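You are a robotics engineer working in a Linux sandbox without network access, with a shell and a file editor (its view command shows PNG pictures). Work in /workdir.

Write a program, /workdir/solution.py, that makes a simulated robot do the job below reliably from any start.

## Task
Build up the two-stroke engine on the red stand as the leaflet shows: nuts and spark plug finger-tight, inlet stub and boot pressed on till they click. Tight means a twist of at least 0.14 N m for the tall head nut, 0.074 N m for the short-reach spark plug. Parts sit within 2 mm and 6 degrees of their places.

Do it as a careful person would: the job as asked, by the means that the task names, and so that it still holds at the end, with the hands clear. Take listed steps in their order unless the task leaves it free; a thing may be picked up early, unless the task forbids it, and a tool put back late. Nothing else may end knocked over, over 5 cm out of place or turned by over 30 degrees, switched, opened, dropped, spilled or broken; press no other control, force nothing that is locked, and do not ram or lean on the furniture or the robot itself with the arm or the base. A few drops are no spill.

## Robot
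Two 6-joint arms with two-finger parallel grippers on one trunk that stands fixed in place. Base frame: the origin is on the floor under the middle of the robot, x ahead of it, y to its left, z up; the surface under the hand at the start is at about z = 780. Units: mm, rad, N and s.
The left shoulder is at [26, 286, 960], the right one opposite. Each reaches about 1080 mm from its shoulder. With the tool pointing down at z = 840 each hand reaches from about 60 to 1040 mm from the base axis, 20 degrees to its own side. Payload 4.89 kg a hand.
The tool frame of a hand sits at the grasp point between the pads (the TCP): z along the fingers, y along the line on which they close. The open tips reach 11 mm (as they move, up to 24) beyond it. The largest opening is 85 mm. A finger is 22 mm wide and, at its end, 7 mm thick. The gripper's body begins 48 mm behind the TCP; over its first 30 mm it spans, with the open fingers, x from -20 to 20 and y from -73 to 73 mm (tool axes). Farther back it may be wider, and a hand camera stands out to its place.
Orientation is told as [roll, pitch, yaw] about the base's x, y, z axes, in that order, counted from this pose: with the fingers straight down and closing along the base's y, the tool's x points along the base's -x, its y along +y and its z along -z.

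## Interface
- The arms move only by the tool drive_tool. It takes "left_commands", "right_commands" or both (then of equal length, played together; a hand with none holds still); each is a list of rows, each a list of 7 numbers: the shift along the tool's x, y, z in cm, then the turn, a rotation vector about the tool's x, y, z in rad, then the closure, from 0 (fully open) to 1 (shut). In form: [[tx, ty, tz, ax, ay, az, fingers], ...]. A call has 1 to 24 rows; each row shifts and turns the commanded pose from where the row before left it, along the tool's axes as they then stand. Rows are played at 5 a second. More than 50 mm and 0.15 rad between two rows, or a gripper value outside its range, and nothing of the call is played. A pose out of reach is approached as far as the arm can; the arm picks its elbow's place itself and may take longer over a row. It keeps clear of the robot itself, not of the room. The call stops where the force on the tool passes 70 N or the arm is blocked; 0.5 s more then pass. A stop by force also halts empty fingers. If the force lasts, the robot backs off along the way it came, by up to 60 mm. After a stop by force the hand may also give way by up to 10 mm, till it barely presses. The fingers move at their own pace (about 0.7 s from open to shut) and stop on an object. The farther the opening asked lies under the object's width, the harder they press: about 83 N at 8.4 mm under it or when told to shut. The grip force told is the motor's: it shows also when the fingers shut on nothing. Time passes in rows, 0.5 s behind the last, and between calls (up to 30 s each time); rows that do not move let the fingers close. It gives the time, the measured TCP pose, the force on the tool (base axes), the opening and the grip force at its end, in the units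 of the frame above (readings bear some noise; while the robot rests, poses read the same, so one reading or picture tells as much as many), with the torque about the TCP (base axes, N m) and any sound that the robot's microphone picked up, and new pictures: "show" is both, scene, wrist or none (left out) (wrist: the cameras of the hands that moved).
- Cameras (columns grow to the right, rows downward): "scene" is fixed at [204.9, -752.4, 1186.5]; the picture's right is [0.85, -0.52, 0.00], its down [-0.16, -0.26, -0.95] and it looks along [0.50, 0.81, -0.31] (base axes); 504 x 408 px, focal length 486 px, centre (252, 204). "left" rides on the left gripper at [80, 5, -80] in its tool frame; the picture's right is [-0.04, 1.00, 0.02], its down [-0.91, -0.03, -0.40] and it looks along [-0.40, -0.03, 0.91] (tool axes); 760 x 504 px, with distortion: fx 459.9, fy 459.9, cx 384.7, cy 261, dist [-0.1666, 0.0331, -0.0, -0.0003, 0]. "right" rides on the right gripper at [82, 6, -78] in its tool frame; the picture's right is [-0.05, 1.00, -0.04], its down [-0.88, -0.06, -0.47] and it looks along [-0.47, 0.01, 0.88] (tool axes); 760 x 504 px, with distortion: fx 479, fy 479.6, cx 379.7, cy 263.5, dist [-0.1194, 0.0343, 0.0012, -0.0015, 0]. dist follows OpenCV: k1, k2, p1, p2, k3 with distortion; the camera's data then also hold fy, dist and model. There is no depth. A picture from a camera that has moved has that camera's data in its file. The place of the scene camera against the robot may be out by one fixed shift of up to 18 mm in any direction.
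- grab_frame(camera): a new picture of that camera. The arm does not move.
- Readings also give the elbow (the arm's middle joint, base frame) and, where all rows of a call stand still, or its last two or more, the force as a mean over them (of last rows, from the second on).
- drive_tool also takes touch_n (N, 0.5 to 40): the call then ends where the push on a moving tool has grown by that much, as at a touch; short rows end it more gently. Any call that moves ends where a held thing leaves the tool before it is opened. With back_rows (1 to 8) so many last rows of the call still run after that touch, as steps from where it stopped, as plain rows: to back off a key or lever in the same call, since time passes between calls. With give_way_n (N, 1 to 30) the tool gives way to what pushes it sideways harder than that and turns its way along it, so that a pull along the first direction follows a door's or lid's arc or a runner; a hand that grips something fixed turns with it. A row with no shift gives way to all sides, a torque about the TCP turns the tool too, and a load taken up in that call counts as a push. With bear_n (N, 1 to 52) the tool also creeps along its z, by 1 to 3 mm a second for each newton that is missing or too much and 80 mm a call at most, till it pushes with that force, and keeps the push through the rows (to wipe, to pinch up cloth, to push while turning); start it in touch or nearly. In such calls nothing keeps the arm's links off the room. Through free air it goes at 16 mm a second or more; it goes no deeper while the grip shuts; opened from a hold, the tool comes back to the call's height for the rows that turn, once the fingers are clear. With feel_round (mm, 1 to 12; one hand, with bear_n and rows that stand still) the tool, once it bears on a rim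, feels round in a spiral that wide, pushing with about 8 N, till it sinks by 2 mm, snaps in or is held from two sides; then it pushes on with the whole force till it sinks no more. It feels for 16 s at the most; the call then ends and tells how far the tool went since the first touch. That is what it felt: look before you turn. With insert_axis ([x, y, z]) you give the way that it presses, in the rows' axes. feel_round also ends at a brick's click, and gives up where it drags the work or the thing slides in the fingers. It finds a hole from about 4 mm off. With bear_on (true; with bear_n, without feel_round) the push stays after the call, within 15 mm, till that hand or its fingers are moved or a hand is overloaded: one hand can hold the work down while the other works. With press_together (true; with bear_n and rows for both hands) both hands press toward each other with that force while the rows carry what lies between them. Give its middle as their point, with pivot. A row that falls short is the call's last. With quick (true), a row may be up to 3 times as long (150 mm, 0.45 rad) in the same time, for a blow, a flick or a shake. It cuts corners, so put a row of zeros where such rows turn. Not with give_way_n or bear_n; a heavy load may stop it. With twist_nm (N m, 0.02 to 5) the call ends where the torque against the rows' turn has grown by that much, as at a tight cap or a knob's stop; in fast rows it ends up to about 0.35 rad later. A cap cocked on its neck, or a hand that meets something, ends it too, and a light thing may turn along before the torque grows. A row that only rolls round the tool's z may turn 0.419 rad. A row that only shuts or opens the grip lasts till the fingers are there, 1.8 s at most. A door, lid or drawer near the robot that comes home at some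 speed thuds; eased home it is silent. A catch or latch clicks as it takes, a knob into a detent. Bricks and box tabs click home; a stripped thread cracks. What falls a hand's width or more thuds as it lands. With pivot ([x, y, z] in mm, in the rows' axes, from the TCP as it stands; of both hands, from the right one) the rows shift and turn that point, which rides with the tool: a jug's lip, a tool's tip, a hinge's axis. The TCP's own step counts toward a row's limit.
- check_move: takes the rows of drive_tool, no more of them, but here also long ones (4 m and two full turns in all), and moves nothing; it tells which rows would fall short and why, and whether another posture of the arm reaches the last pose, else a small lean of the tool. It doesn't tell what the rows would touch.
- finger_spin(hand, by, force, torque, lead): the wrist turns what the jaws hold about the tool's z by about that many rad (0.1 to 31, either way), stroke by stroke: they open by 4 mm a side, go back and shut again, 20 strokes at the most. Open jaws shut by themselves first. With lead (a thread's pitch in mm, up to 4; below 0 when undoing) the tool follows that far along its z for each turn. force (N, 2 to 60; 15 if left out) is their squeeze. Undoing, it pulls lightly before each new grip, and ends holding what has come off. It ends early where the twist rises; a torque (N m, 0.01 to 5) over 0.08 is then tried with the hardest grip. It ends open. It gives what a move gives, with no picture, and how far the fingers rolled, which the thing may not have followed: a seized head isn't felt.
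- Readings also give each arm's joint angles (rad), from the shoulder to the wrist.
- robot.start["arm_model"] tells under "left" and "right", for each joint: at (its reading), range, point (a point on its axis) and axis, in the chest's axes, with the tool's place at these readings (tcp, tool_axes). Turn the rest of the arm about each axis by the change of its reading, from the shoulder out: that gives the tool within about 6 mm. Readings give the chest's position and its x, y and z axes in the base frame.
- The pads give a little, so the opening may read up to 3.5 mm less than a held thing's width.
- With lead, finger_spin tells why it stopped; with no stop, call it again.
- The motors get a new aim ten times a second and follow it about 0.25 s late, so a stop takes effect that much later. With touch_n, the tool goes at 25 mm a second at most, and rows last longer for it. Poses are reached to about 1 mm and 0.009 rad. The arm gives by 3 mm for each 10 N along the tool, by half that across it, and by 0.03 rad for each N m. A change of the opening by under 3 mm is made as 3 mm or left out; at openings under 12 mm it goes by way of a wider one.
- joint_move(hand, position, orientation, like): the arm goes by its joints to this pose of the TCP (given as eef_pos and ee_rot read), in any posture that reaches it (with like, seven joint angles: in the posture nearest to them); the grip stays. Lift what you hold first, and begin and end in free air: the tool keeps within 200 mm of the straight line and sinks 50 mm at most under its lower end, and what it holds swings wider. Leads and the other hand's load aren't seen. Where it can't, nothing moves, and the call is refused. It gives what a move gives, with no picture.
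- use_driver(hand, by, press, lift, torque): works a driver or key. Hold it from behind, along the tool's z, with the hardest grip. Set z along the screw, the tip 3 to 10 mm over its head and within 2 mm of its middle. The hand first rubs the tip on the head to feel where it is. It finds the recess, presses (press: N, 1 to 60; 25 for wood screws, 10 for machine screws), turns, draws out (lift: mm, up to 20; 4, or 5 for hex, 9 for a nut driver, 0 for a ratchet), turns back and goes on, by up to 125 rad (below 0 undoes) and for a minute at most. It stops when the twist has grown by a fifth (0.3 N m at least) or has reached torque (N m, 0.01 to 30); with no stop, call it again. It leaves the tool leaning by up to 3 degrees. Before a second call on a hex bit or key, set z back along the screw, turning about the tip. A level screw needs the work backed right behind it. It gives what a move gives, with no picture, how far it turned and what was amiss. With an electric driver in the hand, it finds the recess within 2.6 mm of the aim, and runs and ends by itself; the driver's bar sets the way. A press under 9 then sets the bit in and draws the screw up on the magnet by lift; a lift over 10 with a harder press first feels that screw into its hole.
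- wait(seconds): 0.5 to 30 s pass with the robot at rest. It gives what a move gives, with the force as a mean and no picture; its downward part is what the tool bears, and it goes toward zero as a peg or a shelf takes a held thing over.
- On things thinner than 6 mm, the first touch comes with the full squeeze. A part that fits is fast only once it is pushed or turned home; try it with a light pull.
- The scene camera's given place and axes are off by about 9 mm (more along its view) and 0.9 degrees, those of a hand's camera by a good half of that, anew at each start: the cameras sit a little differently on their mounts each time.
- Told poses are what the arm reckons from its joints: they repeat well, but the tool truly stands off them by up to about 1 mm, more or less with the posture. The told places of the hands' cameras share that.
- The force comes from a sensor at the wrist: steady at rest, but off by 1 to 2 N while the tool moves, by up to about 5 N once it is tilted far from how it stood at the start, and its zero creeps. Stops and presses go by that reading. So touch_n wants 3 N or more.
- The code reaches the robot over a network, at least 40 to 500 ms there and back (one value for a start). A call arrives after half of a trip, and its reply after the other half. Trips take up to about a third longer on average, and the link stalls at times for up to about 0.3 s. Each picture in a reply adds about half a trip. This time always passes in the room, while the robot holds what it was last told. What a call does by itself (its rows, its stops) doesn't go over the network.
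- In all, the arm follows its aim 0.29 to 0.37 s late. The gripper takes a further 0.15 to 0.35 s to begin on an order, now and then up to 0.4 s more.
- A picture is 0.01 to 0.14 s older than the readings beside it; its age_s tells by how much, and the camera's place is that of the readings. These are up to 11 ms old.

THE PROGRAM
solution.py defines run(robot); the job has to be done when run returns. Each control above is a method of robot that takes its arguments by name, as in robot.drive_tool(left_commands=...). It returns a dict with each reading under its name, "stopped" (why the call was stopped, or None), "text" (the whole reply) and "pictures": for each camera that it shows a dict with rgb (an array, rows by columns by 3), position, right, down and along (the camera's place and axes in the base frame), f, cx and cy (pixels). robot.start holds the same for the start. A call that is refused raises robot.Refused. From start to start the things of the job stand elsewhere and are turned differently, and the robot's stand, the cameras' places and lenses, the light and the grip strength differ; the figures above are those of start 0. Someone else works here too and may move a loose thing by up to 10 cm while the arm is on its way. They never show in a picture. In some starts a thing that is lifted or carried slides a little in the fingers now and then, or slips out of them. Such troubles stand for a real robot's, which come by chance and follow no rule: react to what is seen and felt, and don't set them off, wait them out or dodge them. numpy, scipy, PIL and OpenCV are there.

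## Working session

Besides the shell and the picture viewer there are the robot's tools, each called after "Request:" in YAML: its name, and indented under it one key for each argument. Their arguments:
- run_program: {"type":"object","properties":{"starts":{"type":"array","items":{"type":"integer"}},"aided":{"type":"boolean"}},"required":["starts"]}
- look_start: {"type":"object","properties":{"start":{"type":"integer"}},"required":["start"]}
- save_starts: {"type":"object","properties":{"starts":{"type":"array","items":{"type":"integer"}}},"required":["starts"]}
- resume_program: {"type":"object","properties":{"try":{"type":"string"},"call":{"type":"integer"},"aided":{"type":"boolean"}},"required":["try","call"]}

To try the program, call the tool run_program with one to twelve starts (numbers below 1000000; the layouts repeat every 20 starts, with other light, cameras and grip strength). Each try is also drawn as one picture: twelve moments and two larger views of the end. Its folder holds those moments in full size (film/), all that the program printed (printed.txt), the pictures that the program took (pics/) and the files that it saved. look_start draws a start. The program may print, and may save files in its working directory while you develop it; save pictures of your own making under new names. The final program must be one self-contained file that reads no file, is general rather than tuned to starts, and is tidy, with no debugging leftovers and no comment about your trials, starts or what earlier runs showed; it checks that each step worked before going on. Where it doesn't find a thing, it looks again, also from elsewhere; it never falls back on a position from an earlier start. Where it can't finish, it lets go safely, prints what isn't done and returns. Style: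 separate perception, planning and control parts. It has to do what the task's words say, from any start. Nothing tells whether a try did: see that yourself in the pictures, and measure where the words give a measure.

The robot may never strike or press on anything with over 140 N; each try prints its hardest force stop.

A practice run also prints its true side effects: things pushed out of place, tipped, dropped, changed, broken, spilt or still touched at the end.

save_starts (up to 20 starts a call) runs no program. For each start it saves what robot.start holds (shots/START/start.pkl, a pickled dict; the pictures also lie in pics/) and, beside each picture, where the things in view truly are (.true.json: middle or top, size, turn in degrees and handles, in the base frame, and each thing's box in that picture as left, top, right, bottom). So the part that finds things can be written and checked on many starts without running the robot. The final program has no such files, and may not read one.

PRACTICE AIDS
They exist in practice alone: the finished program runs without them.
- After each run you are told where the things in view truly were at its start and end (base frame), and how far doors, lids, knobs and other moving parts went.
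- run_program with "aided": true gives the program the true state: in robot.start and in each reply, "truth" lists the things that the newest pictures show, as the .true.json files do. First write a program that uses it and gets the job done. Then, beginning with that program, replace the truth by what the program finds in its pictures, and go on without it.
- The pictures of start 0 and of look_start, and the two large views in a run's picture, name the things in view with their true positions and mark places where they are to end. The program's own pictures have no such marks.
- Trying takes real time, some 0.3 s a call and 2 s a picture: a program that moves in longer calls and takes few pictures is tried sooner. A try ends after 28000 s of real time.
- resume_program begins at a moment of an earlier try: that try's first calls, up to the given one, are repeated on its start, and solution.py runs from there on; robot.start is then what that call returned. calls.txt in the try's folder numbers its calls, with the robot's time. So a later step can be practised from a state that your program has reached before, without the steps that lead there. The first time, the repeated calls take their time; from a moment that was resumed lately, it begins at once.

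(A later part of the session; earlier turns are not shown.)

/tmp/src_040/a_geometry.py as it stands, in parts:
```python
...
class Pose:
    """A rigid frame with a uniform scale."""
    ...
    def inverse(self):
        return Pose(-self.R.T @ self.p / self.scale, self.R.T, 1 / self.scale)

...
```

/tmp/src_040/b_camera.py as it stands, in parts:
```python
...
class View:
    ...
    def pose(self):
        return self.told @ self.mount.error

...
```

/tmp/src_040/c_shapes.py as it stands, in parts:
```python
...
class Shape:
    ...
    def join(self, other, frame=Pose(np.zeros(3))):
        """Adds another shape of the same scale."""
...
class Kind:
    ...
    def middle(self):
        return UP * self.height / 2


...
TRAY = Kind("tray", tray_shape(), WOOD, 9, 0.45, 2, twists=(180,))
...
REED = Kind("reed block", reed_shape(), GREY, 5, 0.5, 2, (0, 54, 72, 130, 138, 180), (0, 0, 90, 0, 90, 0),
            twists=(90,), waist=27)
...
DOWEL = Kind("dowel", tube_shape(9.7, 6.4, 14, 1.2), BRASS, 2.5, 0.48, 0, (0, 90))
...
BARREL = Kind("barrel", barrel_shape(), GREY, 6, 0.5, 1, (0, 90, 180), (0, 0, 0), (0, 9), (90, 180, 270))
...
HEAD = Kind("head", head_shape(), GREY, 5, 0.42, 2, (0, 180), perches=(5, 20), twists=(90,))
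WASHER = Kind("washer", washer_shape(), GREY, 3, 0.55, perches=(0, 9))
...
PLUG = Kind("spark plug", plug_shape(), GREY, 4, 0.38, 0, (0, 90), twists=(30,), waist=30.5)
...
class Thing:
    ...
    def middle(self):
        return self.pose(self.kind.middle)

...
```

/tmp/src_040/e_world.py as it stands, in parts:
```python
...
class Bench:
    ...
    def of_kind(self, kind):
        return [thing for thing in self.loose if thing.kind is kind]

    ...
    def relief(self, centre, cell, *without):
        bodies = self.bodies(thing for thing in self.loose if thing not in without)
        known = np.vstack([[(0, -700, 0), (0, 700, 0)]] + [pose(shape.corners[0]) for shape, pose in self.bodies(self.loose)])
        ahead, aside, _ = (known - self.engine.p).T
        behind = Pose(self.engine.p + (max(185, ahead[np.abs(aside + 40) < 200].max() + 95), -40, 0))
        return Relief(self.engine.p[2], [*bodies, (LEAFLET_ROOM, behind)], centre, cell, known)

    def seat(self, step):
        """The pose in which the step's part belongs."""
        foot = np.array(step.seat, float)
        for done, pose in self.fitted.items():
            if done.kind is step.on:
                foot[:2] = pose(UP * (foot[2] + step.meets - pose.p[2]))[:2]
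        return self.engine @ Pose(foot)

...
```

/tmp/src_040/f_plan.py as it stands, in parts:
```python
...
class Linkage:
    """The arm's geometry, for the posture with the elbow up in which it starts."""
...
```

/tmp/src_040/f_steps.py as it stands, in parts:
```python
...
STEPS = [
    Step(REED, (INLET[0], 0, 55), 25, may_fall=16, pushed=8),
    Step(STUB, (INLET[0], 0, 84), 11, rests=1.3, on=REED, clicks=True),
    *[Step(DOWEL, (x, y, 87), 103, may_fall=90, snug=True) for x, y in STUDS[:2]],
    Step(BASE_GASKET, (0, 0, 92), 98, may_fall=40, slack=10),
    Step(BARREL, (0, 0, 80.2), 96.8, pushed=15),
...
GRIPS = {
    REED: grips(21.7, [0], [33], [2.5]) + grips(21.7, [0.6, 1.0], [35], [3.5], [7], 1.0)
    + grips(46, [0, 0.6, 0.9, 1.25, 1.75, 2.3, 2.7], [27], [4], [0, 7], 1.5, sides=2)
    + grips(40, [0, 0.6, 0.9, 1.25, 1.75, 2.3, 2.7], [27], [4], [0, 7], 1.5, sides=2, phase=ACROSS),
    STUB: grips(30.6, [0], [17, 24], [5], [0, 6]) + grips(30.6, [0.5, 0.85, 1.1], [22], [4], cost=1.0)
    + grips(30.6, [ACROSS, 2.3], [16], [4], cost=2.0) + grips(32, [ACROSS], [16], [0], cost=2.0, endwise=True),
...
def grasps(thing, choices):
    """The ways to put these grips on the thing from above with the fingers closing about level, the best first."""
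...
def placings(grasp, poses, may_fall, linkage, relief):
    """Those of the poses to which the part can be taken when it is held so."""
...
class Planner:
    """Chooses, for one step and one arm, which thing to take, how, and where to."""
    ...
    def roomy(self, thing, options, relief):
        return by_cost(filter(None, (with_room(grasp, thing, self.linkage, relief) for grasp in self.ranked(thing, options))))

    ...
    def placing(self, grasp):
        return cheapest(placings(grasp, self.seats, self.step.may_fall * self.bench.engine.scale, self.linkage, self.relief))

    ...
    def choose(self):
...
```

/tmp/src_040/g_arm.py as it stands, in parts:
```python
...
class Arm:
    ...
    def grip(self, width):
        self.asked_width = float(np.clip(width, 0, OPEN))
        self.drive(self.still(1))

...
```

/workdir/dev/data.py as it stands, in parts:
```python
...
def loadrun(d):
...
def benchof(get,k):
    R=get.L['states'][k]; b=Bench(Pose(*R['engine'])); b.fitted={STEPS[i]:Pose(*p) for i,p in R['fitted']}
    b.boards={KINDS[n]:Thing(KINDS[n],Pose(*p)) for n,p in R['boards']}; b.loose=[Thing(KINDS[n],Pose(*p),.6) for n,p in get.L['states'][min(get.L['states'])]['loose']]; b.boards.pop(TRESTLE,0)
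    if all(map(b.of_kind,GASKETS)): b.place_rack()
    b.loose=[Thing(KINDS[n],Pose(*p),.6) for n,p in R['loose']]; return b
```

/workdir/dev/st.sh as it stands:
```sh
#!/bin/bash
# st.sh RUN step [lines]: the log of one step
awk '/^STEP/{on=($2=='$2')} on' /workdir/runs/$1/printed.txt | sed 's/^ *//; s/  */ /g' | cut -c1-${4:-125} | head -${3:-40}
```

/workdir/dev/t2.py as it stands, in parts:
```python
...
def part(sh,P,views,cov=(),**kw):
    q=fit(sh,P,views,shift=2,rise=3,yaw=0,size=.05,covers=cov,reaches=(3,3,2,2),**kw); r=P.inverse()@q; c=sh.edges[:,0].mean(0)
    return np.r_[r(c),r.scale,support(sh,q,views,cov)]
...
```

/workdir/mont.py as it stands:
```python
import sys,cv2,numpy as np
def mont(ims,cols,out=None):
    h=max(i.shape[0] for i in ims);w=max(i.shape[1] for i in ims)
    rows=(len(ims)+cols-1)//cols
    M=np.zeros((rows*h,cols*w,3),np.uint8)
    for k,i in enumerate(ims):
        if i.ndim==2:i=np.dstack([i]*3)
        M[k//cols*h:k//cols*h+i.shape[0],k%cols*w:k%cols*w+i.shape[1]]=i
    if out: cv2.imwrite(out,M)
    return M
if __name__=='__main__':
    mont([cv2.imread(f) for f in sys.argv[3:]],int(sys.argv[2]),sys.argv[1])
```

```bash
cd /workdir/dev; cat > t65.py <<'E'
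from data import *
G=loadrun('040_start267'); b=benchof(G,8); lk=Linkage(G.L['states'][0]['model']['right'],np.array([0,0,960.]))
print(b.engine.scale,[(s.kind.name[:6],p.p.round(1),round(np.degrees(p.tilt),1)) for s,p in b.fitted.items()])
P=Planner(b,STEPS[8],lk)
for th in b.of_kind(WASHER):
    rel=b.relief(th.middle,.5,th); g=grasps(th,GRIPS[WASHER]); o=P.roomy(th,g,rel)
    print(th.middle,b.boards[TRAY].pose.inverse()(th.pose.p),len(g),len(o),sum(P.placing(x) is not None for x in o))
print(sorted(p.fall for p in placings(g[0],P.seats,30,lk,P.relief))[:10])
print([(t.kind.name,t.middle.round()) for t in b.loose],b.boards[TRAY].pose.p,np.degrees(b.boards[TRAY].pose.yaw))
E
python3 t65.py; head -12 ../runs/040_start267/printed.txt; ./st.sh 040_start267 7 30 150
```

```text
0.9766425693317029 [('reed b', array([73.3, -0.4, 55.3]), np.float64(0.5)), ('inlet ', array([74.5, -0.7, 84. ]), np.float64(0.8)), ('dowel', array([-28.3, -28.2,  88.3]), np.float64(0.1)), ('dowel', array([28. , 28.1, 88.1]), np.float64(0.1)), ('base g', array([-0.5,  0.3, 93.7]), np.float64(1.0)), ('barrel', array([-0.5,  0.2, 82.8]), np.float64(0.0)), ('head g', array([ -0.6,   0.3, 161.2]), np.float64(0.7)), ('head', array([ -0.1,   0.3, 162.8]), np.float64(0.2))]
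[ 528.71 -200.82  801.35] [ 48.02 -99.82  18.  ] 264 50 17
[ 540.61 -116.02  801.35] [-39.66 -99.51  18.  ] 264 198 27
[545.62 -73.16 801.35] [ -83.84 -100.36   18.  ] 264 193 24
[ 534.55 -158.09  801.35] [  3.85 -99.83  18.  ] 264 207 28
[9.814832711101758, 9.814832711101758, 9.814832711101758, 9.814832711101758, 9.814832711101758, 9.814832711101758, 9.814832711101758, 9.814832711101758, 9.814832711101758, 9.814832711101758]
[('boot', array([ 527., -288.,  793.])), ('washer', array([ 529., -201.,  801.])), ('washer', array([ 541., -116.,  801.])), ('washer', array([546., -73., 801.])), ('washer', array([ 535., -158.,  801.])), ('nut', array([584., -88., 799.])), ('spark plug', array([ 560., -231.,  802.])), ('nut', array([ 670., -152.,  799.])), ('nut', array([ 508., -197.,  799.])), ('nut', array([ 730., -268.,  799.]))] [ 631.66 -167.56  782.99] -97.78138269990025
  engine 0.75 [665.82  81.99 780.  ] y-93.8 t0.0 s 0.9637
  cal 6 879 0.19 [-3.16  0.72 -8.26] [-11.78   0.64  -3.02]
  engine 0.75 [671.18  81.29 784.12] y-93.5 t0.0 s 0.9791
  engine 0.75 [671.18  81.29 784.12] y-93.5 t0.0 s 0.9791
  cal 11 2006 0.30 [-3.72 -0.22 -6.62] [-11.43   1.68  -4.15]
  engine 0.76 [671.35  81.13 782.99] y-93.4 t0.0 s 0.9766
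  engine 0.76 [671.35  81.13 782.99] y-93.4 t0.0 s 0.9766
  search #10 bo190 wa161 wa160 wa160 wa159 re159 in154 do146 nu139 sp132 do131 nu130 nu125 nu117
  cal 9 1842 0.21 [0.88 4.7  5.86] [ 5.33 -8.05 -1.09]
  search #19 ba176 ba166 he162 he145
  exhaust 0 35 lead -5 []
  exhaust 0 35 lead -5 []
STEP 7 head t 661 call 317 real 1143
plan seat [714. 393. 814.] 0.1/0.0 a0.00 h17 p4 s0 open 8.0 fall 0.0
again #67 0.47 [-0.25 -0.28 0. ] 0 deg
671 to4 d[ -0.1 -0.3 -15. ] F[0.9 0.5 0.7] Tz0.01 w30.4/0 
hand #68 0.44 [ 0.21 0.03 -0. ] [-0. 0. 0.1] w22.4/50
hand #69 0.44 [-0.71 -0.04 5.45] [-0. -0. 0.] w22.4/50
follow 0.70 [ 0.13 0.23 -0. ] -0.01
689 to4.5 d[ 0.1 -0.1 -7.8] F[ 0.3 0.3 -0.9] Tz0.02 w22.4/50 
691 to4.5 d[ 0.1 -0.1 -21. ] F[-0.1 0.1 -1.1] Tz0.00 w22.4/50 STOP 
lower aim [-0.62 -0.32] left 2.1 meets 28.9 fall 0.0
follow 0.38 [-0.02 0.41 -0. ] 0.01
seat #71 0.54 [0.24 0.24 1.92] y0.1 t0.3
710 to5 d[-0.9 -1.1 -9.8] F[0.4 0. 1.4] Tz0.00 w45.2/0 STOP 
712 be8 d[0. 0.1 0. ] F[-0.9 0.6 8.3] Tz0.01 w45.2/1 
follow 0.40 [-0.22 -0.3 -0. ] 0.10
seat #73 0.54 [-0.1 0.34 2.38] y-0.1 t0.2
head: on
```

```bash
cd /workdir; ls runs/040_start267 runs/040_start267/film | head -30; cat src/b_camera.py; sed -n 1,200p dev/data.py | head -50
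```

```text
runs/040_start267:
calls.txt
film
film.png
log.pkl
pics
printed.txt
solution.py

runs/040_start267/film:
00_0s.png
01_41s.png
02_103s.png
03_186s.png
04_261s.png
05_326s.png
06_452s.png
07_560s.png
08_781s.png
09_1078s.png
10_1196s.png
11_1326s.png
# =====================================================================================
# Perception: cameras
# =====================================================================================

class Mount:
    """How a hand camera truly sits, relative to the place that the robot tells for it."""

    def __init__(self):
        self.error = Pose(np.zeros(3))


class View:
    """One picture with its camera model."""

    def __init__(self, picture, mount):
        self.rgb = np.ascontiguousarray(picture["rgb"], np.uint8)
        self.mount = mount
        axes = np.array([picture["right"], picture["down"], picture["along"]], float).T
        self.told = Pose(np.array(picture["position"], float), Rotation.from_matrix(axes).as_matrix())
        self.focal = np.array([picture["f"], picture.get("fy", picture["f"])], float)
        self.centre = np.array([picture["cx"], picture["cy"]], float)
        self.dist = np.array(picture.get("dist", np.zeros(5)), float)
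        self.free = np.ones(self.rgb.shape[:2], np.uint8)
        self._grains = {}

    @property
    def pose(self):
        return self.told @ self.mount.error

    @cached_property
    def tones(self):
        """Brightness and two colour contrasts, relative to the brightness round about."""
        r, g, b = np.moveaxis(cv2.GaussianBlur(self.rgb.astype(np.float32), (0, 0), 0.7), 2, 0)
        grey = (r + g + b) / 3
        return np.dstack([grey, r - g, (r + g) / 2 - b]) / (cv2.blur(grey, (41, 41)) + 20)[..., None]

    @cached_property
    def edges(self):
        """Thin edges, as the cosine and sine of twice their normal's angle, times how clear they are."""
        dx, dy = (cv2.Sobel(self.tones, cv2.CV_32F, *order, scale=0.125) for order in ((1, 0), (0, 1)))
        doubled = np.sum((dx + 1j * dy) ** 2, 2)
        power, angle = np.abs(doubled), np.angle(doubled) / 2
        pixels = np.dstack(np.meshgrid(np.arange(dx.shape[1]), np.arange(dx.shape[0])))
        normal = np.dstack([np.cos(angle), np.sin(angle)])
        crest = (power >= sample(power, pixels + normal)) & (power > sample(power, pixels - normal))
        doubled *= crest * self.free / (power + 0.05 ** 2)
        return np.dstack([doubled.real, doubled.imag])

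    def grain(self, blur):
        """The edges, smeared over so many pixels."""
        if blur not in self._grains:
            smeared = cv2.GaussianBlur(self.edges, (0, 0), blur) * (2.5 * blur)
            self._grains = {blur: smeared / np.maximum(norm(smeared), 1)[..., None]}
        return self._grains[blur]

    def project(self, points):
        pose = self.pose
        q = (np.asarray(points, float) - pose.p) @ pose.R
        depth = np.maximum(q[..., 2], 1.0)
        x, y = q[..., 0] / depth, q[..., 1] / depth
        k1, k2, p1, p2, k3 = self.dist
        r2 = np.minimum(x * x + y * y, 2.0)
        radial = 1 + r2 * (k1 + r2 * (k2 + r2 * k3))
        u = x * radial + 2 * p1 * x * y + p2 * (r2 + 2 * x * x)
        v = y * radial + p1 * (r2 + 2 * y * y) + 2 * p2 * x * y
        return np.stack([u, v], -1) * self.focal + self.centre

    def camera_rays(self, pixels):
        seen = (np.asarray(pixels, float).reshape(-1, 1, 2) - self.centre) / self.focal
        flat = cv2.undistortPointsIter(seen, np.eye(3), self.dist, None, None, (cv2.TERM_CRITERIA_COUNT, 30, 0))
        return unit(np.c_[flat[:, 0], np.ones(len(flat))])

    def on_level(self, pixels, z):
        """Where the rays through these pixels meet the level plane at height z."""
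        pose = self.pose
        rays = self.camera_rays(pixels) @ pose.R.T
        return pose.p + rays * ((z - pose.p[2]) / rays[:, 2:])

    def sees(self, pixels):
        """Which pixels lie inside the picture and are not covered by the hand."""
        return sample(self.free, pixels, cv2.INTER_NEAREST, cv2.BORDER_CONSTANT) > 0


def sample(image, pixels, how=cv2.INTER_LINEAR, border=cv2.BORDER_REPLICATE):
    count = pixels.size // 2
    padded = np.zeros((count // 256 + 1, 256, 2), np.float32)
    padded.reshape(-1, 2)[:count] = pixels.reshape(-1, 2)
    values = cv2.remap(image, padded, None, how, borderMode=border)
    return values.reshape(-1, *image.shape[2:])[:count].reshape(pixels.shape[:-1] + image.shape[2:])


def feature_tracks(views):
    """Points seen in several views, as arrays of (track number, view number, ray in the camera)."""
    sift = cv2.SIFT_create(1500, contrastThreshold=0.012)
    rays, descriptors = [], []
    for view in views:
        grey = cv2.cvtColor(view.rgb, cv2.COLOR_RGB2GRAY)
        keys, described = sift.detectAndCompute(grey, cv2.erode(view.free, np.ones((15, 15))))
        small = [i for i, key in enumerate(keys) if key.size < 14]
        rays.append(view.camera_rays(np.array([keys[i].pt for i in small]) - 0.25))
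        descriptors.append(described[small])
    first = np.cumsum([0] + [len(r) for r in rays])
    links = []
    for a in range(len(views)):
        for b in range(a):
            matches = cv2.BFMatcher().knnMatch(descriptors[a], descriptors[b], k=2)
            pairs = np.array([(m.queryIdx, m.trainIdx) for m, n in matches if m.distance < 0.75 * n.distance], int)
            pairs = pairs.reshape(-1, 2)
            one, two = views[a].pose, views[b].pose
            across = unit(np.cross(rays[a][pairs[:, 0]] @ one.R.T, rays[b][pairs[:, 1]] @ two.R.T))
            links.append(pairs[np.abs(across @ (one.p - two.p)) < 30] + first[[a, b]])
    links = np.vstack(links)
    graph = coo_matrix((np.ones(len(links)), links.T), shape=(first[-1], first[-1]))
    track = connected_components(graph, directed=False)[1]
    owner = np.repeat(np.arange(len(views)), np.diff(first))
    counts = np.zeros((track.max() + 1, len(views)), int)
    np.add.at(counts, (track, owner), 1)
    keep = ((counts.max(1) == 1) & (counts.sum(1) > 1))[track]
    return track[keep], owner[keep], np.vstack(rays)[keep]


def triangulate(track, origins, rays):
    across = np.eye(3) - rays[:, :, None] * rays[:, None, :]
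    lhs = np.tile(np.eye(3) * 1e-9, (track.max() + 1, 1, 1))
    rhs = np.zeros((track.max() + 1, 3, 1))
    np.add.at(lhs, track, across)
    np.add.at(rhs, track, across @ origins[:, :, None])
    return np.linalg.solve(lhs, rhs)[track, :, 0]


def calibrate(views):
    """Sets the views' mount so that their rays meet. Returns the points seen and their spread in pixels."""
    track, owner, rays = feature_tracks(views)
    places = np.array([view.told.p for view in views])
    axes = np.array([view.told.R for view in views])

    def misses(x, use):
        origins = (places + axes @ x[:3])[owner[use]]
        world = np.einsum("nij,nj->ni", (axes @ turn(x[3:] / 500))[owner[use]], rays[use])
        points = triangulate(track[use], origins, world)
        return (unit(points - origins) - world) * views[0].focal[0], points

    x = np.zeros(6)
    every = np.ones(len(track), bool)
    for limit, softness in ((25, 2.0), (4, 0.7), (1.8, 0.4)):
        miss, points = misses(x, every)
        wrong = (norm(miss) > limit) | (np.abs(points[:, 2] - 860) > 160)
        use = ~np.isin(track, track[wrong])
        x = least_squares(lambda x: np.r_[misses(x, use)[0].ravel(), x / 50], x, loss="soft_l1", f_scale=softness).x
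    views[0].mount.error = Pose(x[:3], turn(x[3:] / 500))
    miss, points = misses(x, use)
    return points, np.median(norm(miss))


import glob,pickle,sys,os,time,json
sys.path.insert(0,'/workdir')
from mont import mont
for f in sorted(glob.glob('/workdir/src/*.py')): exec(compile(open(f).read(),f,'exec'))
KINDS={k.name:k for k in list(globals().values()) if isinstance(k,Kind)}; SHAPES={n:k.shape for n,k in KINDS.items()}
np.set_printoptions(precision=2,suppress=True,linewidth=170)
def survey(s):
    d=[x for x in glob.glob(f'/workdir/runs/00[567]_start{s}')][0]
    L=pickle.load(open(d+'/log.pkl','rb')); fs=sorted(glob.glob(d+'/pics/*.png'))[3:]
    M={'left':Mount(),'right':Mount()}; out=[]
    for e,f in zip(L['log'],fs):
        assert e['side'] in f
        v=View(dict(e['cam'],rgb=cv2.imread(f)[:,:,::-1]),M[e['side']]); v.tag=e['tag']; v.side=e['side']; v.read=e['read']; v.target=e['target']
        v.tool=Pose(np.array(e['read'][v.side+'_eef_pos']),Rotation.from_euler('xyz',e['read'][v.side+'_ee_rot']).as_matrix()@FINGERS_DOWN)
        if 'mask_hand' in globals(): mask_hand(v,v.tool,85)
        out.append(v)
    cf=f'/workdir/dev/cal/{s}.pkl'
    if os.path.exists(cf):
        for k,(p,R) in pickle.load(open(cf,'rb')).items(): M[k].error=Pose(p,R)
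    return out,L['truth']
def scale_of(T):
    nom={'finn':(84,97,79),'gree':(76,76),'cyli':(84,84,24),'reed':(40,46,40),'rubb':(31,31,32)}
    a=np.array([(x,n) for t in T for x,n in zip(t.get('size',()),nom.get(t['name'][:4],()))]); return a[:,0]@a[:,1]/(a[:,1]@a[:,1])
def rect(v,pose,z,x0,x1,y0,y1,k=4,grid=10):
    X,Y=np.meshgrid(np.arange(x0,x1,1/k),np.arange(y1,y0,-1/k))
    im=sample(v.rgb,v.project(pose(np.dstack([X,Y,X*0+z]))),cv2.INTER_CUBIC,cv2.BORDER_CONSTANT)[:,:,::-1].copy()
    for x in range(-300,300,grid):
        for y in range(-300,300,grid): cv2.circle(im,(int((x-x0)*k),int((y1-y)*k)),2 if x==0 or y==0 else 1,(0,255,0) if x*y else (255,0,0),-1)
    return im
def tpose(T,name,i=0):
    t=[t for t in T if t['name'].startswith(name)][i]
    return Pose(np.array([*t['centre'][:2],t['foot_top_z'][0]]),turn_z(np.radians(t['yaw'])),scale_of(T))
def runview(f,mount):
    return View(dict(json.load(open(f+'.json')),rgb=cv2.imread(f+'.png')[:,:,::-1]),mount)
def overlay(v,items,k=2,half=None,covers=(),centre=None,gain=1):
    im=cv2.resize(v.rgb[:,:,::-1],None,fx=k,fy=k,interpolation=cv2.INTER_CUBIC); allp=[]
    if gain!=1: im=cv2.convertScaleAbs(im,alpha=gain)
    for sh,po in items:
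        sh=SHAPES[sh] if isinstance(sh,str) else sh
        _,px,n=visible_edges(sh,po,v,covers); allp.append(v.project(po(sh.edges[:,0].mean(0))))
        if not len(px): continue
        o,c=edge_offsets(v,px,n,2.)
        for p,g in zip(px,c*np.exp(-.5*o*o/.81)): cv2.circle(im,tuple(np.round(((p+.5)*k-.5)*8).astype(int)),7,(0,255,0) if g>.4 else (255,0,255),-1,cv2.LINE_AA,3)
    if half:
        c=(np.mean(allp,0) if centre is None else v.project(centre))*k
        im=cv2.warpAffine(im,np.array([[1,0,round(half-c[0])],[0,1,round(half-c[1])]],float),(2*half,2*half))
    return im
def label(im,t,y=14):
    im=np.ascontiguousarray(im); cv2.putText(im,str(t),(3,y),0,.45,(0,0,0),3); cv2.putText(im,str(t),(3,y),0,.45,(255,255,255),1); return im
def loadrun(d):
```

```bash
cd /workdir/dev; cat > t66.py <<'E'
from data import *
import re
T={260:(798,851,874,893,942,959,961,986),263:(790,843,867,885,934,951,953,978),264:(800,858,884,905,960,978,980,1008),267:(803,858,882,901,953),269:(797,852,876,895,946,964,966,991),270:(797,857,883,904,959,978,980,1008),271:(802,856,880,899,949,966,968,993),272:(800,853,877,895,945,961,963,988),274:(806,860,884,903,953,969,971,997),276:(803,860,886,905,959,977,979,1006),277:(792,849,875,895,948,966,968,995),278:(791,848,873,893,946,963,965)}
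N=np.array([18.8,75,100,119.7,172.2,190,191.8,219.4])
for s,t in T.items():
    G=loadrun('040_start%d'%s); k=max(G.L['states']); b=benchof(G,k); d=np.array(t)-b.engine.p[2]-N[:len(t)]*b.engine.scale
    txt=open('../runs/040_start%d/printed.txt'%s).read()
    lw=[m for part in re.split('STEP ',txt) if part[:2] in('8 ','9 ') for m in re.findall(r'left (\S+) meets \S+ fall (\S+)',part)]
    print(s,'%.3f'%b.engine.scale,d.round(1),'mean %.1f'%d[1:].mean(),'| seen',' '.join('%s%.1f'%(st.kind.name[:2],p.p[2]-st.seat[2]) for st,p in b.fitted.items() if st.kind in(REED,BARREL,HEAD,PLUG)),lw)
E
python3 t66.py
```

```text
260 0.945 [ 1.1  1.   0.4  0.8  0.2  0.4  0.7 -0.4] mean 0.4 | seen re0.7 ba1.0 he0.6 sp-0.2 [('8.7', '8.7'), ('9.0', '8.7')]
263 0.941 [-0.6 -0.5 -0.  -0.6 -1.  -0.7 -0.4 -1.4] mean -0.7 | seen re-0.6 ba-0.1 he-0.7 sp-0.8 [('7.9', '6.8'), ('8.3', '7.0')]
264 1.042 [ 0.1 -0.5 -0.5 -0.   0.2 -0.3 -0.2 -1. ] mean -0.3 | seen re0.6 ba-1.3 he-1.3 sp-1.0 [('7.9', '6.5'), ('8.3', '7.1')]
267 0.977 [1.6 1.8 1.3 1.1 1.8] mean 1.5 | seen re0.3 ba2.6 he2.4 []
269 0.975 [ 0.2  0.4 -0.  -0.2 -0.4  0.2  0.5 -1.4] mean -0.1 | seen re0.5 ba0.4 he-0.4 sp0.8 [('8.1', '7.3'), ('8.3', '7.5')]
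270 1.054 [ 0.3  1.1  0.7  0.9  0.6  0.8  0.9 -0.2] mean 0.7 | seen re0.6 ba0.6 he-0.1 sp-0.1 [('9.4', '7.9'), ('9.7', '8.8')]
271 0.959 [ 1.1  1.2  1.2  1.3  1.   0.9  1.2 -0.3] mean 0.9 | seen re0.3 ba0.7 he0.3 sp-0.1 [('9.3', '8.5'), ('8.2', '7.3')]
272 0.943 [-0.6 -0.6 -0.2 -0.8 -0.3 -1.1 -0.8 -1.8] mean -0.8 | seen re-0.1 ba-0.4 he-0.4 sp-0.1 [('8.1', '7.0'), ('8.4', '7.1')]
274 0.959 [ 1.2  1.3  1.3  1.4  1.  -0.1  0.2 -0.3] mean 0.7 | seen re1.3 ba0.8 he-0.1 sp0.3 [('8.2', '7.2'), ('8.1', '7.4')]
276 1.020 [ 0.9  0.6  1.1  0.   0.5  0.3  0.5 -0.7] mean 0.3 | seen re0.9 ba0.2 he0.3 sp0.1 [('7.7', '7.9'), ('7.7', '7.8')]
277 1.018 [ 0.2  0.   0.6  0.5  0.  -0.1  0.1 -1. ] mean 0.0 | seen re0.3 ba0.5 he0.8 sp0.3 [('7.8', '8.3'), ('8.3', '8.5')]
278 1.005 [-0.2  0.3  0.2  0.4  0.6 -0.3 -0.1] mean 0.2 | seen re0.8 ba0.4 he0.9 sp-0.0 [('7.5', '8.4'), ('7.0', '8.1')]
```

```bash
cd /workdir; dev/st.sh 040_start271 4 60 130; dev/st.sh 040_start277 3 24 130; cat src/g_arm.py | sed -n 1,147p | grep -n "def grip_lightly" -A22
```

```text
STEP 4 base gasket t 477 call 210 real 953
plan seat [498. 129. 808.] 1.2/0.0 a0.00 h0 p3.2 s0 open 8.0 fall 3.2
again #54 0.73 [-0.09 0.24 0. ] 0 deg
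490 to4 d[ 0.1 -0.2 -6.9] F[-0.5 -0.5 0.3] Tz0.00 w81.2/0 
light w 72.9 asked 72.5 reads 72.8 f 3.2
levels 72.5:3.2
the base gasket slipped out
search #58 ba163(498,130,809) ba42(640,292,801)
search close #61 ba162(498,130,809)
plan seat [498. 130. 809.] 3.2/2.0 a0.00 h0 p3.2 s0 open 8.0 fall 3.2
again #62 0.80 [-0.43 0.02 0. ] 0 deg
555 to4 d[-1.6 -0.4 -7.5] F[ 0. -0.5 0.2] Tz0.00 w81.2/0 
light w 72.9 asked 72.5 reads 72.8 f 3.7
levels 72.5:3.7
the base gasket slipped out
search #66 ba156(498,130,809)
search close #69 ba153(498,130,809)
plan seat [498. 130. 809.] 5.2/4.0 a0.00 h0 p3.2 s0 open 8.0 fall 3.2
again #70 0.78 [-0.43 -0.09 0. ] 0 deg
620 to4 d[-0.5 -0.1 -6.8] F[-0.7 0.1 0.1] Tz0.00 w81.2/0 
light w 72.9 asked 72.5 reads 72.8 f 2.4
levels 72.5:2.4
the base gasket slipped out
search #74 ba151(498,130,809) ba48(638,289,796)
search close #77 ba157(498,130,809)
plan seat [498. 130. 809.] 7.2/6.0 a0.00 h0 p3.2 s0 open 8.0 fall 3.2
again #78 0.77 [-0.38 -0.03 0. ] 0 deg
687 to4 d[-0.9 0.1 -6.3] F[-0.6 -0.6 0.2] Tz0.00 w81.2/0 
light w 72.9 asked 72.5 reads 72.8 f 3.3
levels 72.5:3.3
the base gasket slipped out
search #82 ba139(498,130,809) ba48(627,285,795)
search close #85 ba140(498,131,810)
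plan seat [498. 131. 810.] 5.6/4.5 a0.00 h0 p2 s0 open 8.0 fall 2.0
again #86 0.61 [ 0.19 -0.08 0. ] 0 deg
751 to4 d[ 0.8 -1.7 -6.4] F[-0.4 -0.4 0. ] Tz0.00 w81.2/0 
light w 72.9 asked 72.5 reads 72.8 f 3.1
levels 72.5:3.1
the base gasket slipped out
search #90 ba130(498,130,809) ba43(614,279,796)
search close #93 ba137(498,130,810)
plan seat [498. 130. 810.] 7.6/6.5 a0.00 h0 p2 s0 open 8.0 fall 2.0
again #94 0.58 [ 0.11 -0.2 0. ] 0 deg
818 to4 d[ 0.6 -0.2 -5.6] F[-0.1 -0.4 0. ] Tz0.00 w81.2/0 
819 to4 d[-0.8 -1. -0.4] F[-0.3 -0.4 0.4] Tz-0.01 w81.2/0 
light w 72.9 asked 71.8 reads 72.8 f 5.2
levels 73.3:0.7 72.7:1.4 71.9:5.5 71.9:5.3 71.8:5.2
hand #95 0.81 [-0.46 0.13 -4.39] [-0.1 2.4 0. ] w71.9/1
hand #96 0.76 [ 0.19 -0.33 -0. ] [-0. 0. -0.1] w71.9/2
follow 0.80 [ 0.58 -0.23 -0. ] -0.02
864 to4.5 d[ 0.1 0.2 -7.8] F[-0.5 -0.2 0.8] Tz0.01 w71.9/1 
867 to4.5 d[ 0. -0.1 -50.8] F[-0.2 -0.4 0.7] Tz0.00 w71.9/2 
lower aim [-0.15 -0.03] left 39.5 meets 94.0 fall 38.5
follow 0.77 [ 0.03 0.03 -0. ] -0.05
seat #98 0.75 [-0.2 -0.29 0.54] y-0.5 t0.5
base gasket: on
STEP 3 dowel t 320 call 144 real 752
plan seat [ 705. -485. 789.] 2.3/0.1 a0.50 h10.5 p2.5 s4 open 8.0 fall 0.0
again #38 0.23 [13.01 10.75 0. ] 0 deg
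search close #41 do123(735,-480,789)
the dowel has moved
make room
search close #44 bo179(731,-434,792)
search close #47 do161(735,-481,789)
make room
the fingers cannot get at the dowel
search #51 do79(511,-385,789) do70(856,-202,787)
search close #54 do73(511,-385,788)
search #58 do75(552,-313,796) do70(559,-310,793)
search close #61 do43(561,-314,791)
search #65 do88(735,-481,789) do81(726,-321,811)
search close #68 do157(735,-481,789)
plan seat [ 735. -481. 789.] 3.0/0.5 a0.50 h10.5 p2.5 s4 open 8.0 fall 17.0
again #69 0.80 [-0.04 -0.39 0. ] 0 deg
533 to4 d[ 0.3 -0.5 -10.1] F[-1.1 1.2 0.3] Tz-0.02 w18.4/0 
534 to4 d[-0.3 -0.3 -0.8] F[-1.1 1. -0.1] Tz-0.05 w18.4/0 
hand #70 0.71 [-0.1 0.12 0.05] [ 0. -0. -0.] w9.9/64
hand #71 0.79 [-0.19 -0.28 0.11] [ 0. -0. -0.] w9.9/64
follow 0.78 [-0.03 -0.24 0. ] 0.01
545 to4.5 d[ 0.4 0.5 -9.1] F[-1.4 0.6 -0.1] Tz-0.03 w9.9/64 
120:    def grip_lightly(self, width):
121-        """Closes on a thing a little further each time, till the pads bear on it with a few newtons."""
122-        asked, least, most = width + 0.6, 1.6, 4.4
123-        for _ in range(40):
124-            self.grip(asked)
125-            if least < self.squeeze < most:
126-                return
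127-            if self.squeeze > least:    # the fingers move in steps, which may be too coarse for so narrow a range
128-                asked, least, most = asked + 0.25, max(0.75, 0.87 * least), min(5.7, 1.1 * most)
129-            else:
130-                asked -= 0.2
131-            if asked < width - 3:
132-                break
133-            self.grip(asked + 5)
134-        raise Setback("the fingers get no light hold")
135-
136-    def tighten(self, pitch, torque):
137-        """Turns what is between the fingers till it resists with this torque. Returns whether it did."""
138-        self.reply = self.robot.finger_spin(hand=self.side, by=4.0, force=25, torque=torque, lead=pitch)
139-        self.asked_width = min(self.width, OPEN)
140-        return "torque asked" in (self.reply["stopped"] or "")
141-
142-    def picture(self):
```

```bash
cd /workdir/dev; python3 sh.py 040_start271 54 62 94 95 half=200 k=1.3 raw=1 cols=4; sed -n 60,119p ../src/g_arm.py; cat > t67.py <<'E'
from data import *
G=loadrun('040_start277'); b=benchof(G,3); lk=Linkage(G.L['states'][0]['model']['right'],np.array([0,0,960.]))
for i in (41,47,68):
    f=G.L['log'][i]['fits'][0]; th=b.of_kind(DOWEL)[0]; th.pose=Pose(*f[2]); P=Planner(b,STEPS[3],lk)
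    rel=b.relief(th.middle,.5,th); g=grasps(th,GRIPS[DOWEL]); o=P.roomy(th,g,rel)
    print(i,th.middle,np.degrees(th.pose.tilt),len(g),len(o),Counter((x.grip.angle,x.grip.aside) for x in o if P.placing(x)),P.choose().cost)
E
python3 t67.py
```

```text
            self.clicked |= bool(re.search(r"heard:.*(snap|click)", self.reply["text"]))
            stopped = self.reply["stopped"]
            if stopped and "left the tool" in stopped:
                self.reply = self.robot.wait(seconds=1.5)   # rubber that gives in the grip only seems to have left
                self.emptied |= self.squeeze < 6
            if stopped:
                return stopped

    def move(self, goal, step=45.0, **options):
        return self.drive(self.rows(self.pose, goal, step), **options)

    def rise(self, by, step=25.0, **options):
        return self.move(self.pose.shifted(UP * by), step, **options)

    def settle(self, goal):
        """Goes to a pose close by, as exactly as the arm can."""
        for _ in range(4):
            self.move(goal, 15.0)
            miss = goal.p - self.pose.p
            if norm(miss[:2]) < 0.35 and abs(miss[2]) < 1:
                return
        if norm(miss) > 2.5:
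            raise Setback("the hand does not get to its place")

    def swing(self, goals, step=45.0):
        """Moves through free air, turning the hand the way that its last joint allows. Returns why it was stopped."""
        rows, at = [], self.pose
        for goal in goals:
            if norm(goal.p - at.p) + 100 * norm(turn_vector(goal.R.T @ at.R)) > 1 or goal is goals[-1]:
                for pose in self.linkage.between(at, goal, step):
                    rows += self.rows(at, pose, 49.0, 0.148)
                    at = pose
                rows += self.still(1)
        return self.drive(rows)

    def jiggle(self, radius):
        """Circles twice on the level."""
        ring = [turn_z(angle)[:, 0] * radius for angle in np.arange(16) * np.pi / 4]
        self.drive(self.steps(np.diff(ring, axis=0, prepend=0, append=0)))

    def press(self, force, shifts=(), **options):
        """Bears straight down with this force, and keeps it up through these steps."""
        self.drive(self.still(5) + self.steps(shifts), bear_n=force, insert_axis=(-UP @ self.pose.R).tolist(), **options)

    def ease(self):
        """Takes most of a downward push off the tool, without lifting it."""
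        push = self.reading("force")[2]
        if push > 9:
            self.rise(0.2 * push)

    def roll(self, angle, lead=0.0, step=0.41, **options):
        """Turns about the tool's own axis, advancing by `lead` for each turn."""
        count = int(np.ceil(abs(angle) / step + 1e-6))
        row = [0, 0, lead * angle / (2 * np.pi) / count / 10, 0, 0, angle / count, self.closure]
        return self.drive([row] * count, **options)

    def grip(self, width):
        self.asked_width = float(np.clip(width, 0, OPEN))
        self.drive(self.still(1))

41 [ 735.41 -480.35  788.66] 174.8756309958382 0 0 Counter() inf
47 [ 734.94 -481.    788.66] 179.317537591633 0 0 Counter() inf
68 [ 735.02 -481.06  788.91] 0.0006021937341226256 384 101 Counter({(-0.5, -4): 20, (-0.5, -7): 20, (0.5, 7): 19, (0.5, 4): 16, (0, 7): 12, (0, -7): 10, (0, 0): 4}) 3.0441894954779656
```

View /workdir/v/a.png

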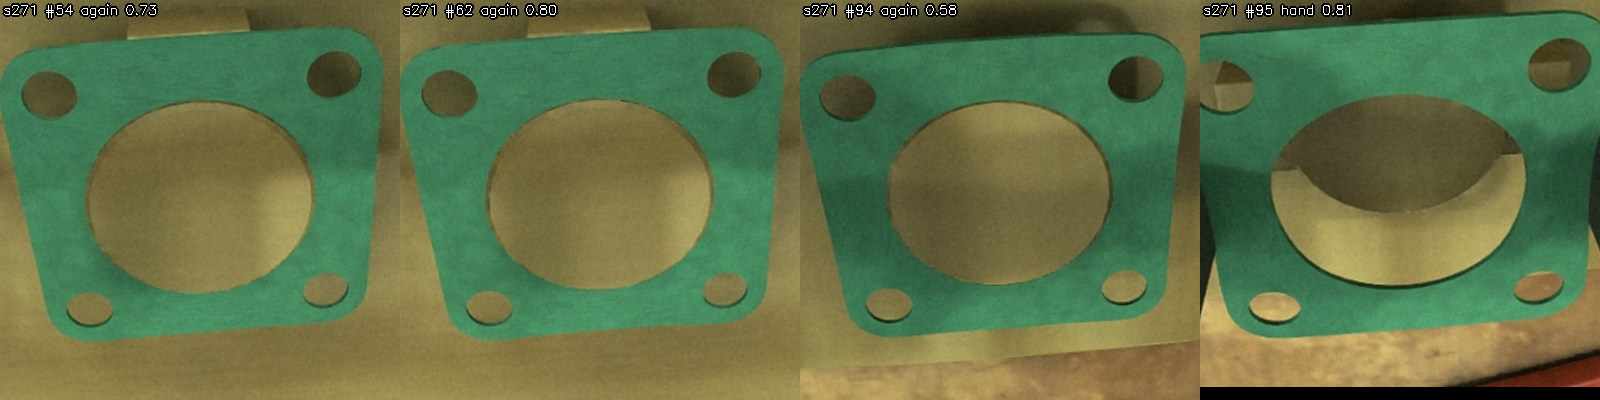

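```bash
cd /workdir/runs; for d in 035_* 037_* 040_*; do awk -v d=${d:9} '/^STEP/{s=$2} s==4&&/light w/{printf "%s w%s a%s r%s f%s -> ",d,$3,$5,$7,$9; n=1} n&&/hand #/{print $NF; n=0} n&&/slipped|missed/{print "SLIP"; n=0}' $d/printed.txt; done | paste - - | column -t; sed -n 1,59p ../src/g_arm.py | tail -45
```

```text
        self.asked_width = min(self.width, OPEN)
        self.clicked = False        # whether a click has been heard
        self.emptied = False        # whether a held thing has left the fingers
        view = View(robot.start["pictures"][side], self.mount)
        self.camera, self.focal = self.pose.inverse() @ view.pose, view.focal[0]

    def reading(self, name):
        return np.array(self.reply[f"{self.side}_{name}"], float)

    @property
    def pose(self):
        R = Rotation.from_euler("xyz", self.reading("ee_rot")).as_matrix() @ FINGERS_DOWN
        return Pose(self.reading("eef_pos"), R)

    @property
    def width(self):
        return float(self.reading("width"))

    @property
    def squeeze(self):
        return float(self.reading("finger_force"))

    @property
    def closure(self):
        return 1 - self.asked_width / OPEN

    def rows(self, start, goal, step=45.0, angle=0.14):
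        """Rows that carry the tool along a straight line."""
        spin, shift = turn_vector(start.R.T @ goal.R), goal.p - start.p
        count = int(np.ceil(max(norm(shift) / step, norm(spin) / angle, 1)))
        return [[*((start.R @ turn(spin * k / count)).T @ shift / count / 10), *(spin / count), self.closure]
                for k in range(count)]

    def steps(self, shifts):
        """Rows that shift the tool by so much each, in the base's axes."""
        return [[*(shift @ self.pose.R / 10), 0, 0, 0, self.closure] for shift in shifts]

    def still(self, count):
        return self.steps(np.zeros((count, 3)))

    def drive(self, rows, **options):
        """Plays the rows. Returns why they were stopped, or None."""
        for first in range(0, len(rows), 24):
            commands = np.array(rows[first:first + 24], float).tolist()
            self.reply = self.robot.drive_tool(**{f"{self.side}_commands": commands}, **options)bash: column: command not found
```

```bash
cd /workdir/runs; for d in 035_* 037_* 040_*; do awk -v d=${d:9} '/^STEP/{s=$2} s==4&&/light w/{printf "%s w%s a%s r%s f%s -> ",d,$3,$5,$7,$9; n=1} n&&/hand #/{print $NF; n=0} n&&/slipped|missed/{print "SLIP"; n=0}' $d/printed.txt; done | paste - - ; grep -h "levels" 040_*/printed.txt | cut -c1-150; grep -n "" 040_start271/calls.txt | sed -n 216,232p | cut -c1-200
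```

```text
203 w71.4 a70.7 r71.6 f4.3 -> w71.6/4	204 w79.1 a78.4 r79.2 f1.9 -> w79.2/3
205 w71.3 a70.3 r70.8 f3.9 -> w70.8/4	209 w74.1 a73.6 r74.0 f3.2 -> w74.0/3
211 w72.7 a72.0 r72.9 f7.7 -> w72.9/8	211 w72.7 a72.0 r72.9 f7.5 -> SLIP
211 w72.7 a71.7 r72.3 f1.9 -> w72.3/2	214 w72.7 a71.9 r72.4 f5.5 -> w72.4/4
215 w74.9 a74.5 r74.9 f2.7 -> w74.9/3	217 w77.5 a76.5 r77.2 f3.2 -> w77.2/3
218 w76.4 a75.6 r76.2 f3.0 -> w76.2/3	221 w71.6 a70.5 r70.8 f3.8 -> w70.8/4
222 w81.2 a80.4 r80.8 f3.3 -> w80.8/3	226 w71.5 a70.6 r71.3 f3.3 -> w71.3/4
227 w74.3 a73.5 r74.5 f2.7 -> w74.5/3	228 w80.9 a80.3 r80.8 f2.3 -> w80.8/3
229 w74.1 a73.5 r74.1 f1.0 -> w74.1/1	230 w80.2 a79.4 r80.1 f3.2 -> w80.1/4
232 w71.9 a71.2 r71.9 f1.0 -> SLIP	232 w71.9 a70.9 r71.6 f3.7 -> w71.6/4
233 w70.3 a69.5 r70.4 f3.1 -> w70.4/4	236 w77.6 a76.4 r76.8 f3.1 -> w76.8/4
239 w74.1 a73.5 r74.0 f3.0 -> w74.0/3	260 w71.8 a71.4 r71.7 f2.2 -> w71.7/2
263 w71.5 a70.6 r71.6 f5.2 -> w71.2/4	264 w79.2 a78.4 r79.3 f2.6 -> w79.3/3
267 w74.2 a73.4 r74.0 f3.9 -> w74.0/4	269 w74.1 a73.4 r74.0 f2.4 -> w74.0/2
270 w80.1 a79.5 r79.9 f2.6 -> w79.9/2	271 w72.9 a72.5 r72.8 f3.2 -> SLIP
271 w72.9 a72.5 r72.8 f3.7 -> SLIP	271 w72.9 a72.5 r72.8 f2.4 -> SLIP
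271 w72.9 a72.5 r72.8 f3.3 -> SLIP	271 w72.9 a72.5 r72.8 f3.1 -> SLIP
271 w72.9 a71.8 r72.8 f5.2 -> w71.9/1	272 w71.7 a71.5 r72.0 f3.5 -> w72.0/3
274 w72.9 a71.7 r72.3 f4.3 -> w72.3/4	276 w77.5 a76.5 r76.8 f3.7 -> w76.8/4
277 w77.4 a76.6 r76.8 f3.5 -> w76.8/4	278 w76.4 a75.6 r76.0 f3.6 -> w76.0/4
    levels 71.4:2.2
    levels 71.5:1.0 70.7:4.4 70.6:5.0 70.6:5.2
    levels 78.4:2.6
    levels 73.4:3.9
    levels 74.1:1.0 73.1:4.6 73.4:2.4
    levels 79.5:2.6
    levels 72.5:3.2
    levels 72.5:3.7
    levels 72.5:2.4
    levels 72.5:3.3
    levels 72.5:3.1
    levels 73.3:0.7 72.7:1.4 71.9:5.5 71.9:5.3 71.8:5.2
    levels 71.5:3.5
    levels 72.5:1.3 71.7:4.3
    levels 77.1:0.7 76.5:3.7
    levels 77.4:0.7 76.6:3.5
    levels 75.6:3.6
216:216 490.7 s drive_tool
217:217 492.1 s drive_tool
218:218 493.5 s drive_tool
219:219 494.9 s drive_tool
220:220 496.2 s drive_tool
221:221 497.6 s drive_tool
222:222 499.0 s drive_tool
223:223 500.2 s drive_tool
224:224 501.4 s drive_tool
225:225 502.6 s drive_tool
226:226 504.0 s drive_tool
227:227 505.4 s drive_tool
228:228 506.6 s drive_tool
229:229 508.0 s drive_tool
230:230 510.6 s drive_tool
231:231 510.8 s grab_frame
232:232 514.9 s drive_tool
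```

```bash
cd /workdir; sed -n 1,114p src/a_geometry.py | grep -v '^$' | sed -n 1,95p; grep -h "to5 d.*w0\.\|be9\|be8 d.*w0\.\|be16" runs/038_start23*/printed.txt | head -12
```

```text
"""Builds up the top end of a two-stroke engine with two arms.
The file has five parts: geometry, perception, planning, control and the job itself.
Lengths are in mm and angles in rad, in the robot's base frame unless told otherwise.
"""
import re
from collections import Counter
from contextlib import contextmanager, suppress
from copy import copy
from dataclasses import dataclass, field, replace
from functools import cached_property, lru_cache
from itertools import compress, product
import cv2
import numpy as np
from scipy import ndimage
from scipy.linalg import block_diag
from scipy.optimize import least_squares
from scipy.sparse import coo_matrix
from scipy.sparse.csgraph import connected_components
from scipy.spatial import KDTree
from scipy.spatial.transform import Rotation
# =====================================================================================
# Geometry
# =====================================================================================
UP = np.array([0.0, 0.0, 1.0])
FLAT = np.array([1.0, 1.0, 0.0])
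FINGERS_DOWN = np.diag([-1.0, 1.0, -1.0])
def norm(v):
    return np.linalg.norm(v, axis=-1)
def unit(v):
    v = np.asarray(v, float)
    return v / np.maximum(norm(v), 1e-12)[..., None]
def turn(vector):
    return Rotation.from_rotvec(vector).as_matrix()
def turn_z(angle):
    c, s = np.cos(angle), np.sin(angle)
    return np.array([[c, -s, 0.0], [s, c, 0.0], [0.0, 0.0, 1.0]])
def turn_y(angle):
    c, s = np.cos(angle), np.sin(angle)
    return np.array([[c, 0.0, s], [0.0, 1.0, 0.0], [-s, 0.0, c]])
def turn_vector(matrix):
    return Rotation.from_matrix(matrix).as_rotvec()
def turn_between(a, b):
    """The shortest rotation that takes direction a to direction b."""
    axis = np.cross(a, b)
    return turn(unit(axis) * np.arctan2(norm(axis), np.dot(a, b)))
def wrap(angle, period=2 * np.pi):
    return (angle + period / 2) % period - period / 2
def heading(v):
    return np.arctan2(v[1], v[0])
def at_height(p, z):
    return np.array([p[0], p[1], z], float)
def tool_axes(yaw, lean=0.0):
    """Tool orientation whose fingers lean by `lean` from straight down toward the heading `yaw`."""
    return turn_z(yaw) @ turn_y(-lean) @ FINGERS_DOWN
@dataclass
class Pose:
    """A rigid frame with a uniform scale."""
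    p: np.ndarray
    R: np.ndarray = field(default_factory=lambda: np.eye(3))
    scale: float = 1.0
    def __call__(self, points):
        return np.asarray(points, float) @ self.R.T * self.scale + self.p
    def __matmul__(self, other):
        return Pose(self(other.p), self.R @ other.R, self.scale * other.scale)
    def inverse(self):
        return Pose(-self.R.T @ self.p / self.scale, self.R.T, 1 / self.scale)
    def shifted(self, by):
        return Pose(self.p + by, self.R, self.scale)
    @property
    def yaw(self):
        return heading(self.R[:, 0])
    @property
    def axis(self):
        return self.R[:, 2]
    @property
    def tilt(self):
        return np.arccos(np.clip(self.R[2, 2], -1, 1))
      537 to5 d[ -0.4  -0.3 -17.8] F[0.8 0.5 1.7] Tz0.02 w0.0/35 STOP 
      542 be8 d[ -8.  -21.2   0. ] F[0.2 1.9 7.2] Tz0.00 w0.0/33  
      578 to5 d[  0.8   0.3 -16.9] F[0.6 0.3 1.1] Tz0.00 w0.0/25 STOP 
      582 be16 d[10.6 22.   0.1] F[ 0.4 -3.  15.1] Tz-0.03 w0.0/33  
      488 to5 d[  0.3  -0.1 -17.2] F[0.8 0.2 1.3] Tz-0.01 w0.0/38 STOP 
      492 be8 d[ -6.8 -21.2   0.1] F[1.4 2.7 7.8] Tz-0.04 w0.0/38  
      519 to5 d[  0.4   0.1 -17.8] F[ 0.9 -0.2  0.7] Tz0.00 w0.0/34 STOP 
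      523 be16 d[ 8.2 21.5  0. ] F[-0.4 -4.1 14.8] Tz0.00 w0.0/38  
```

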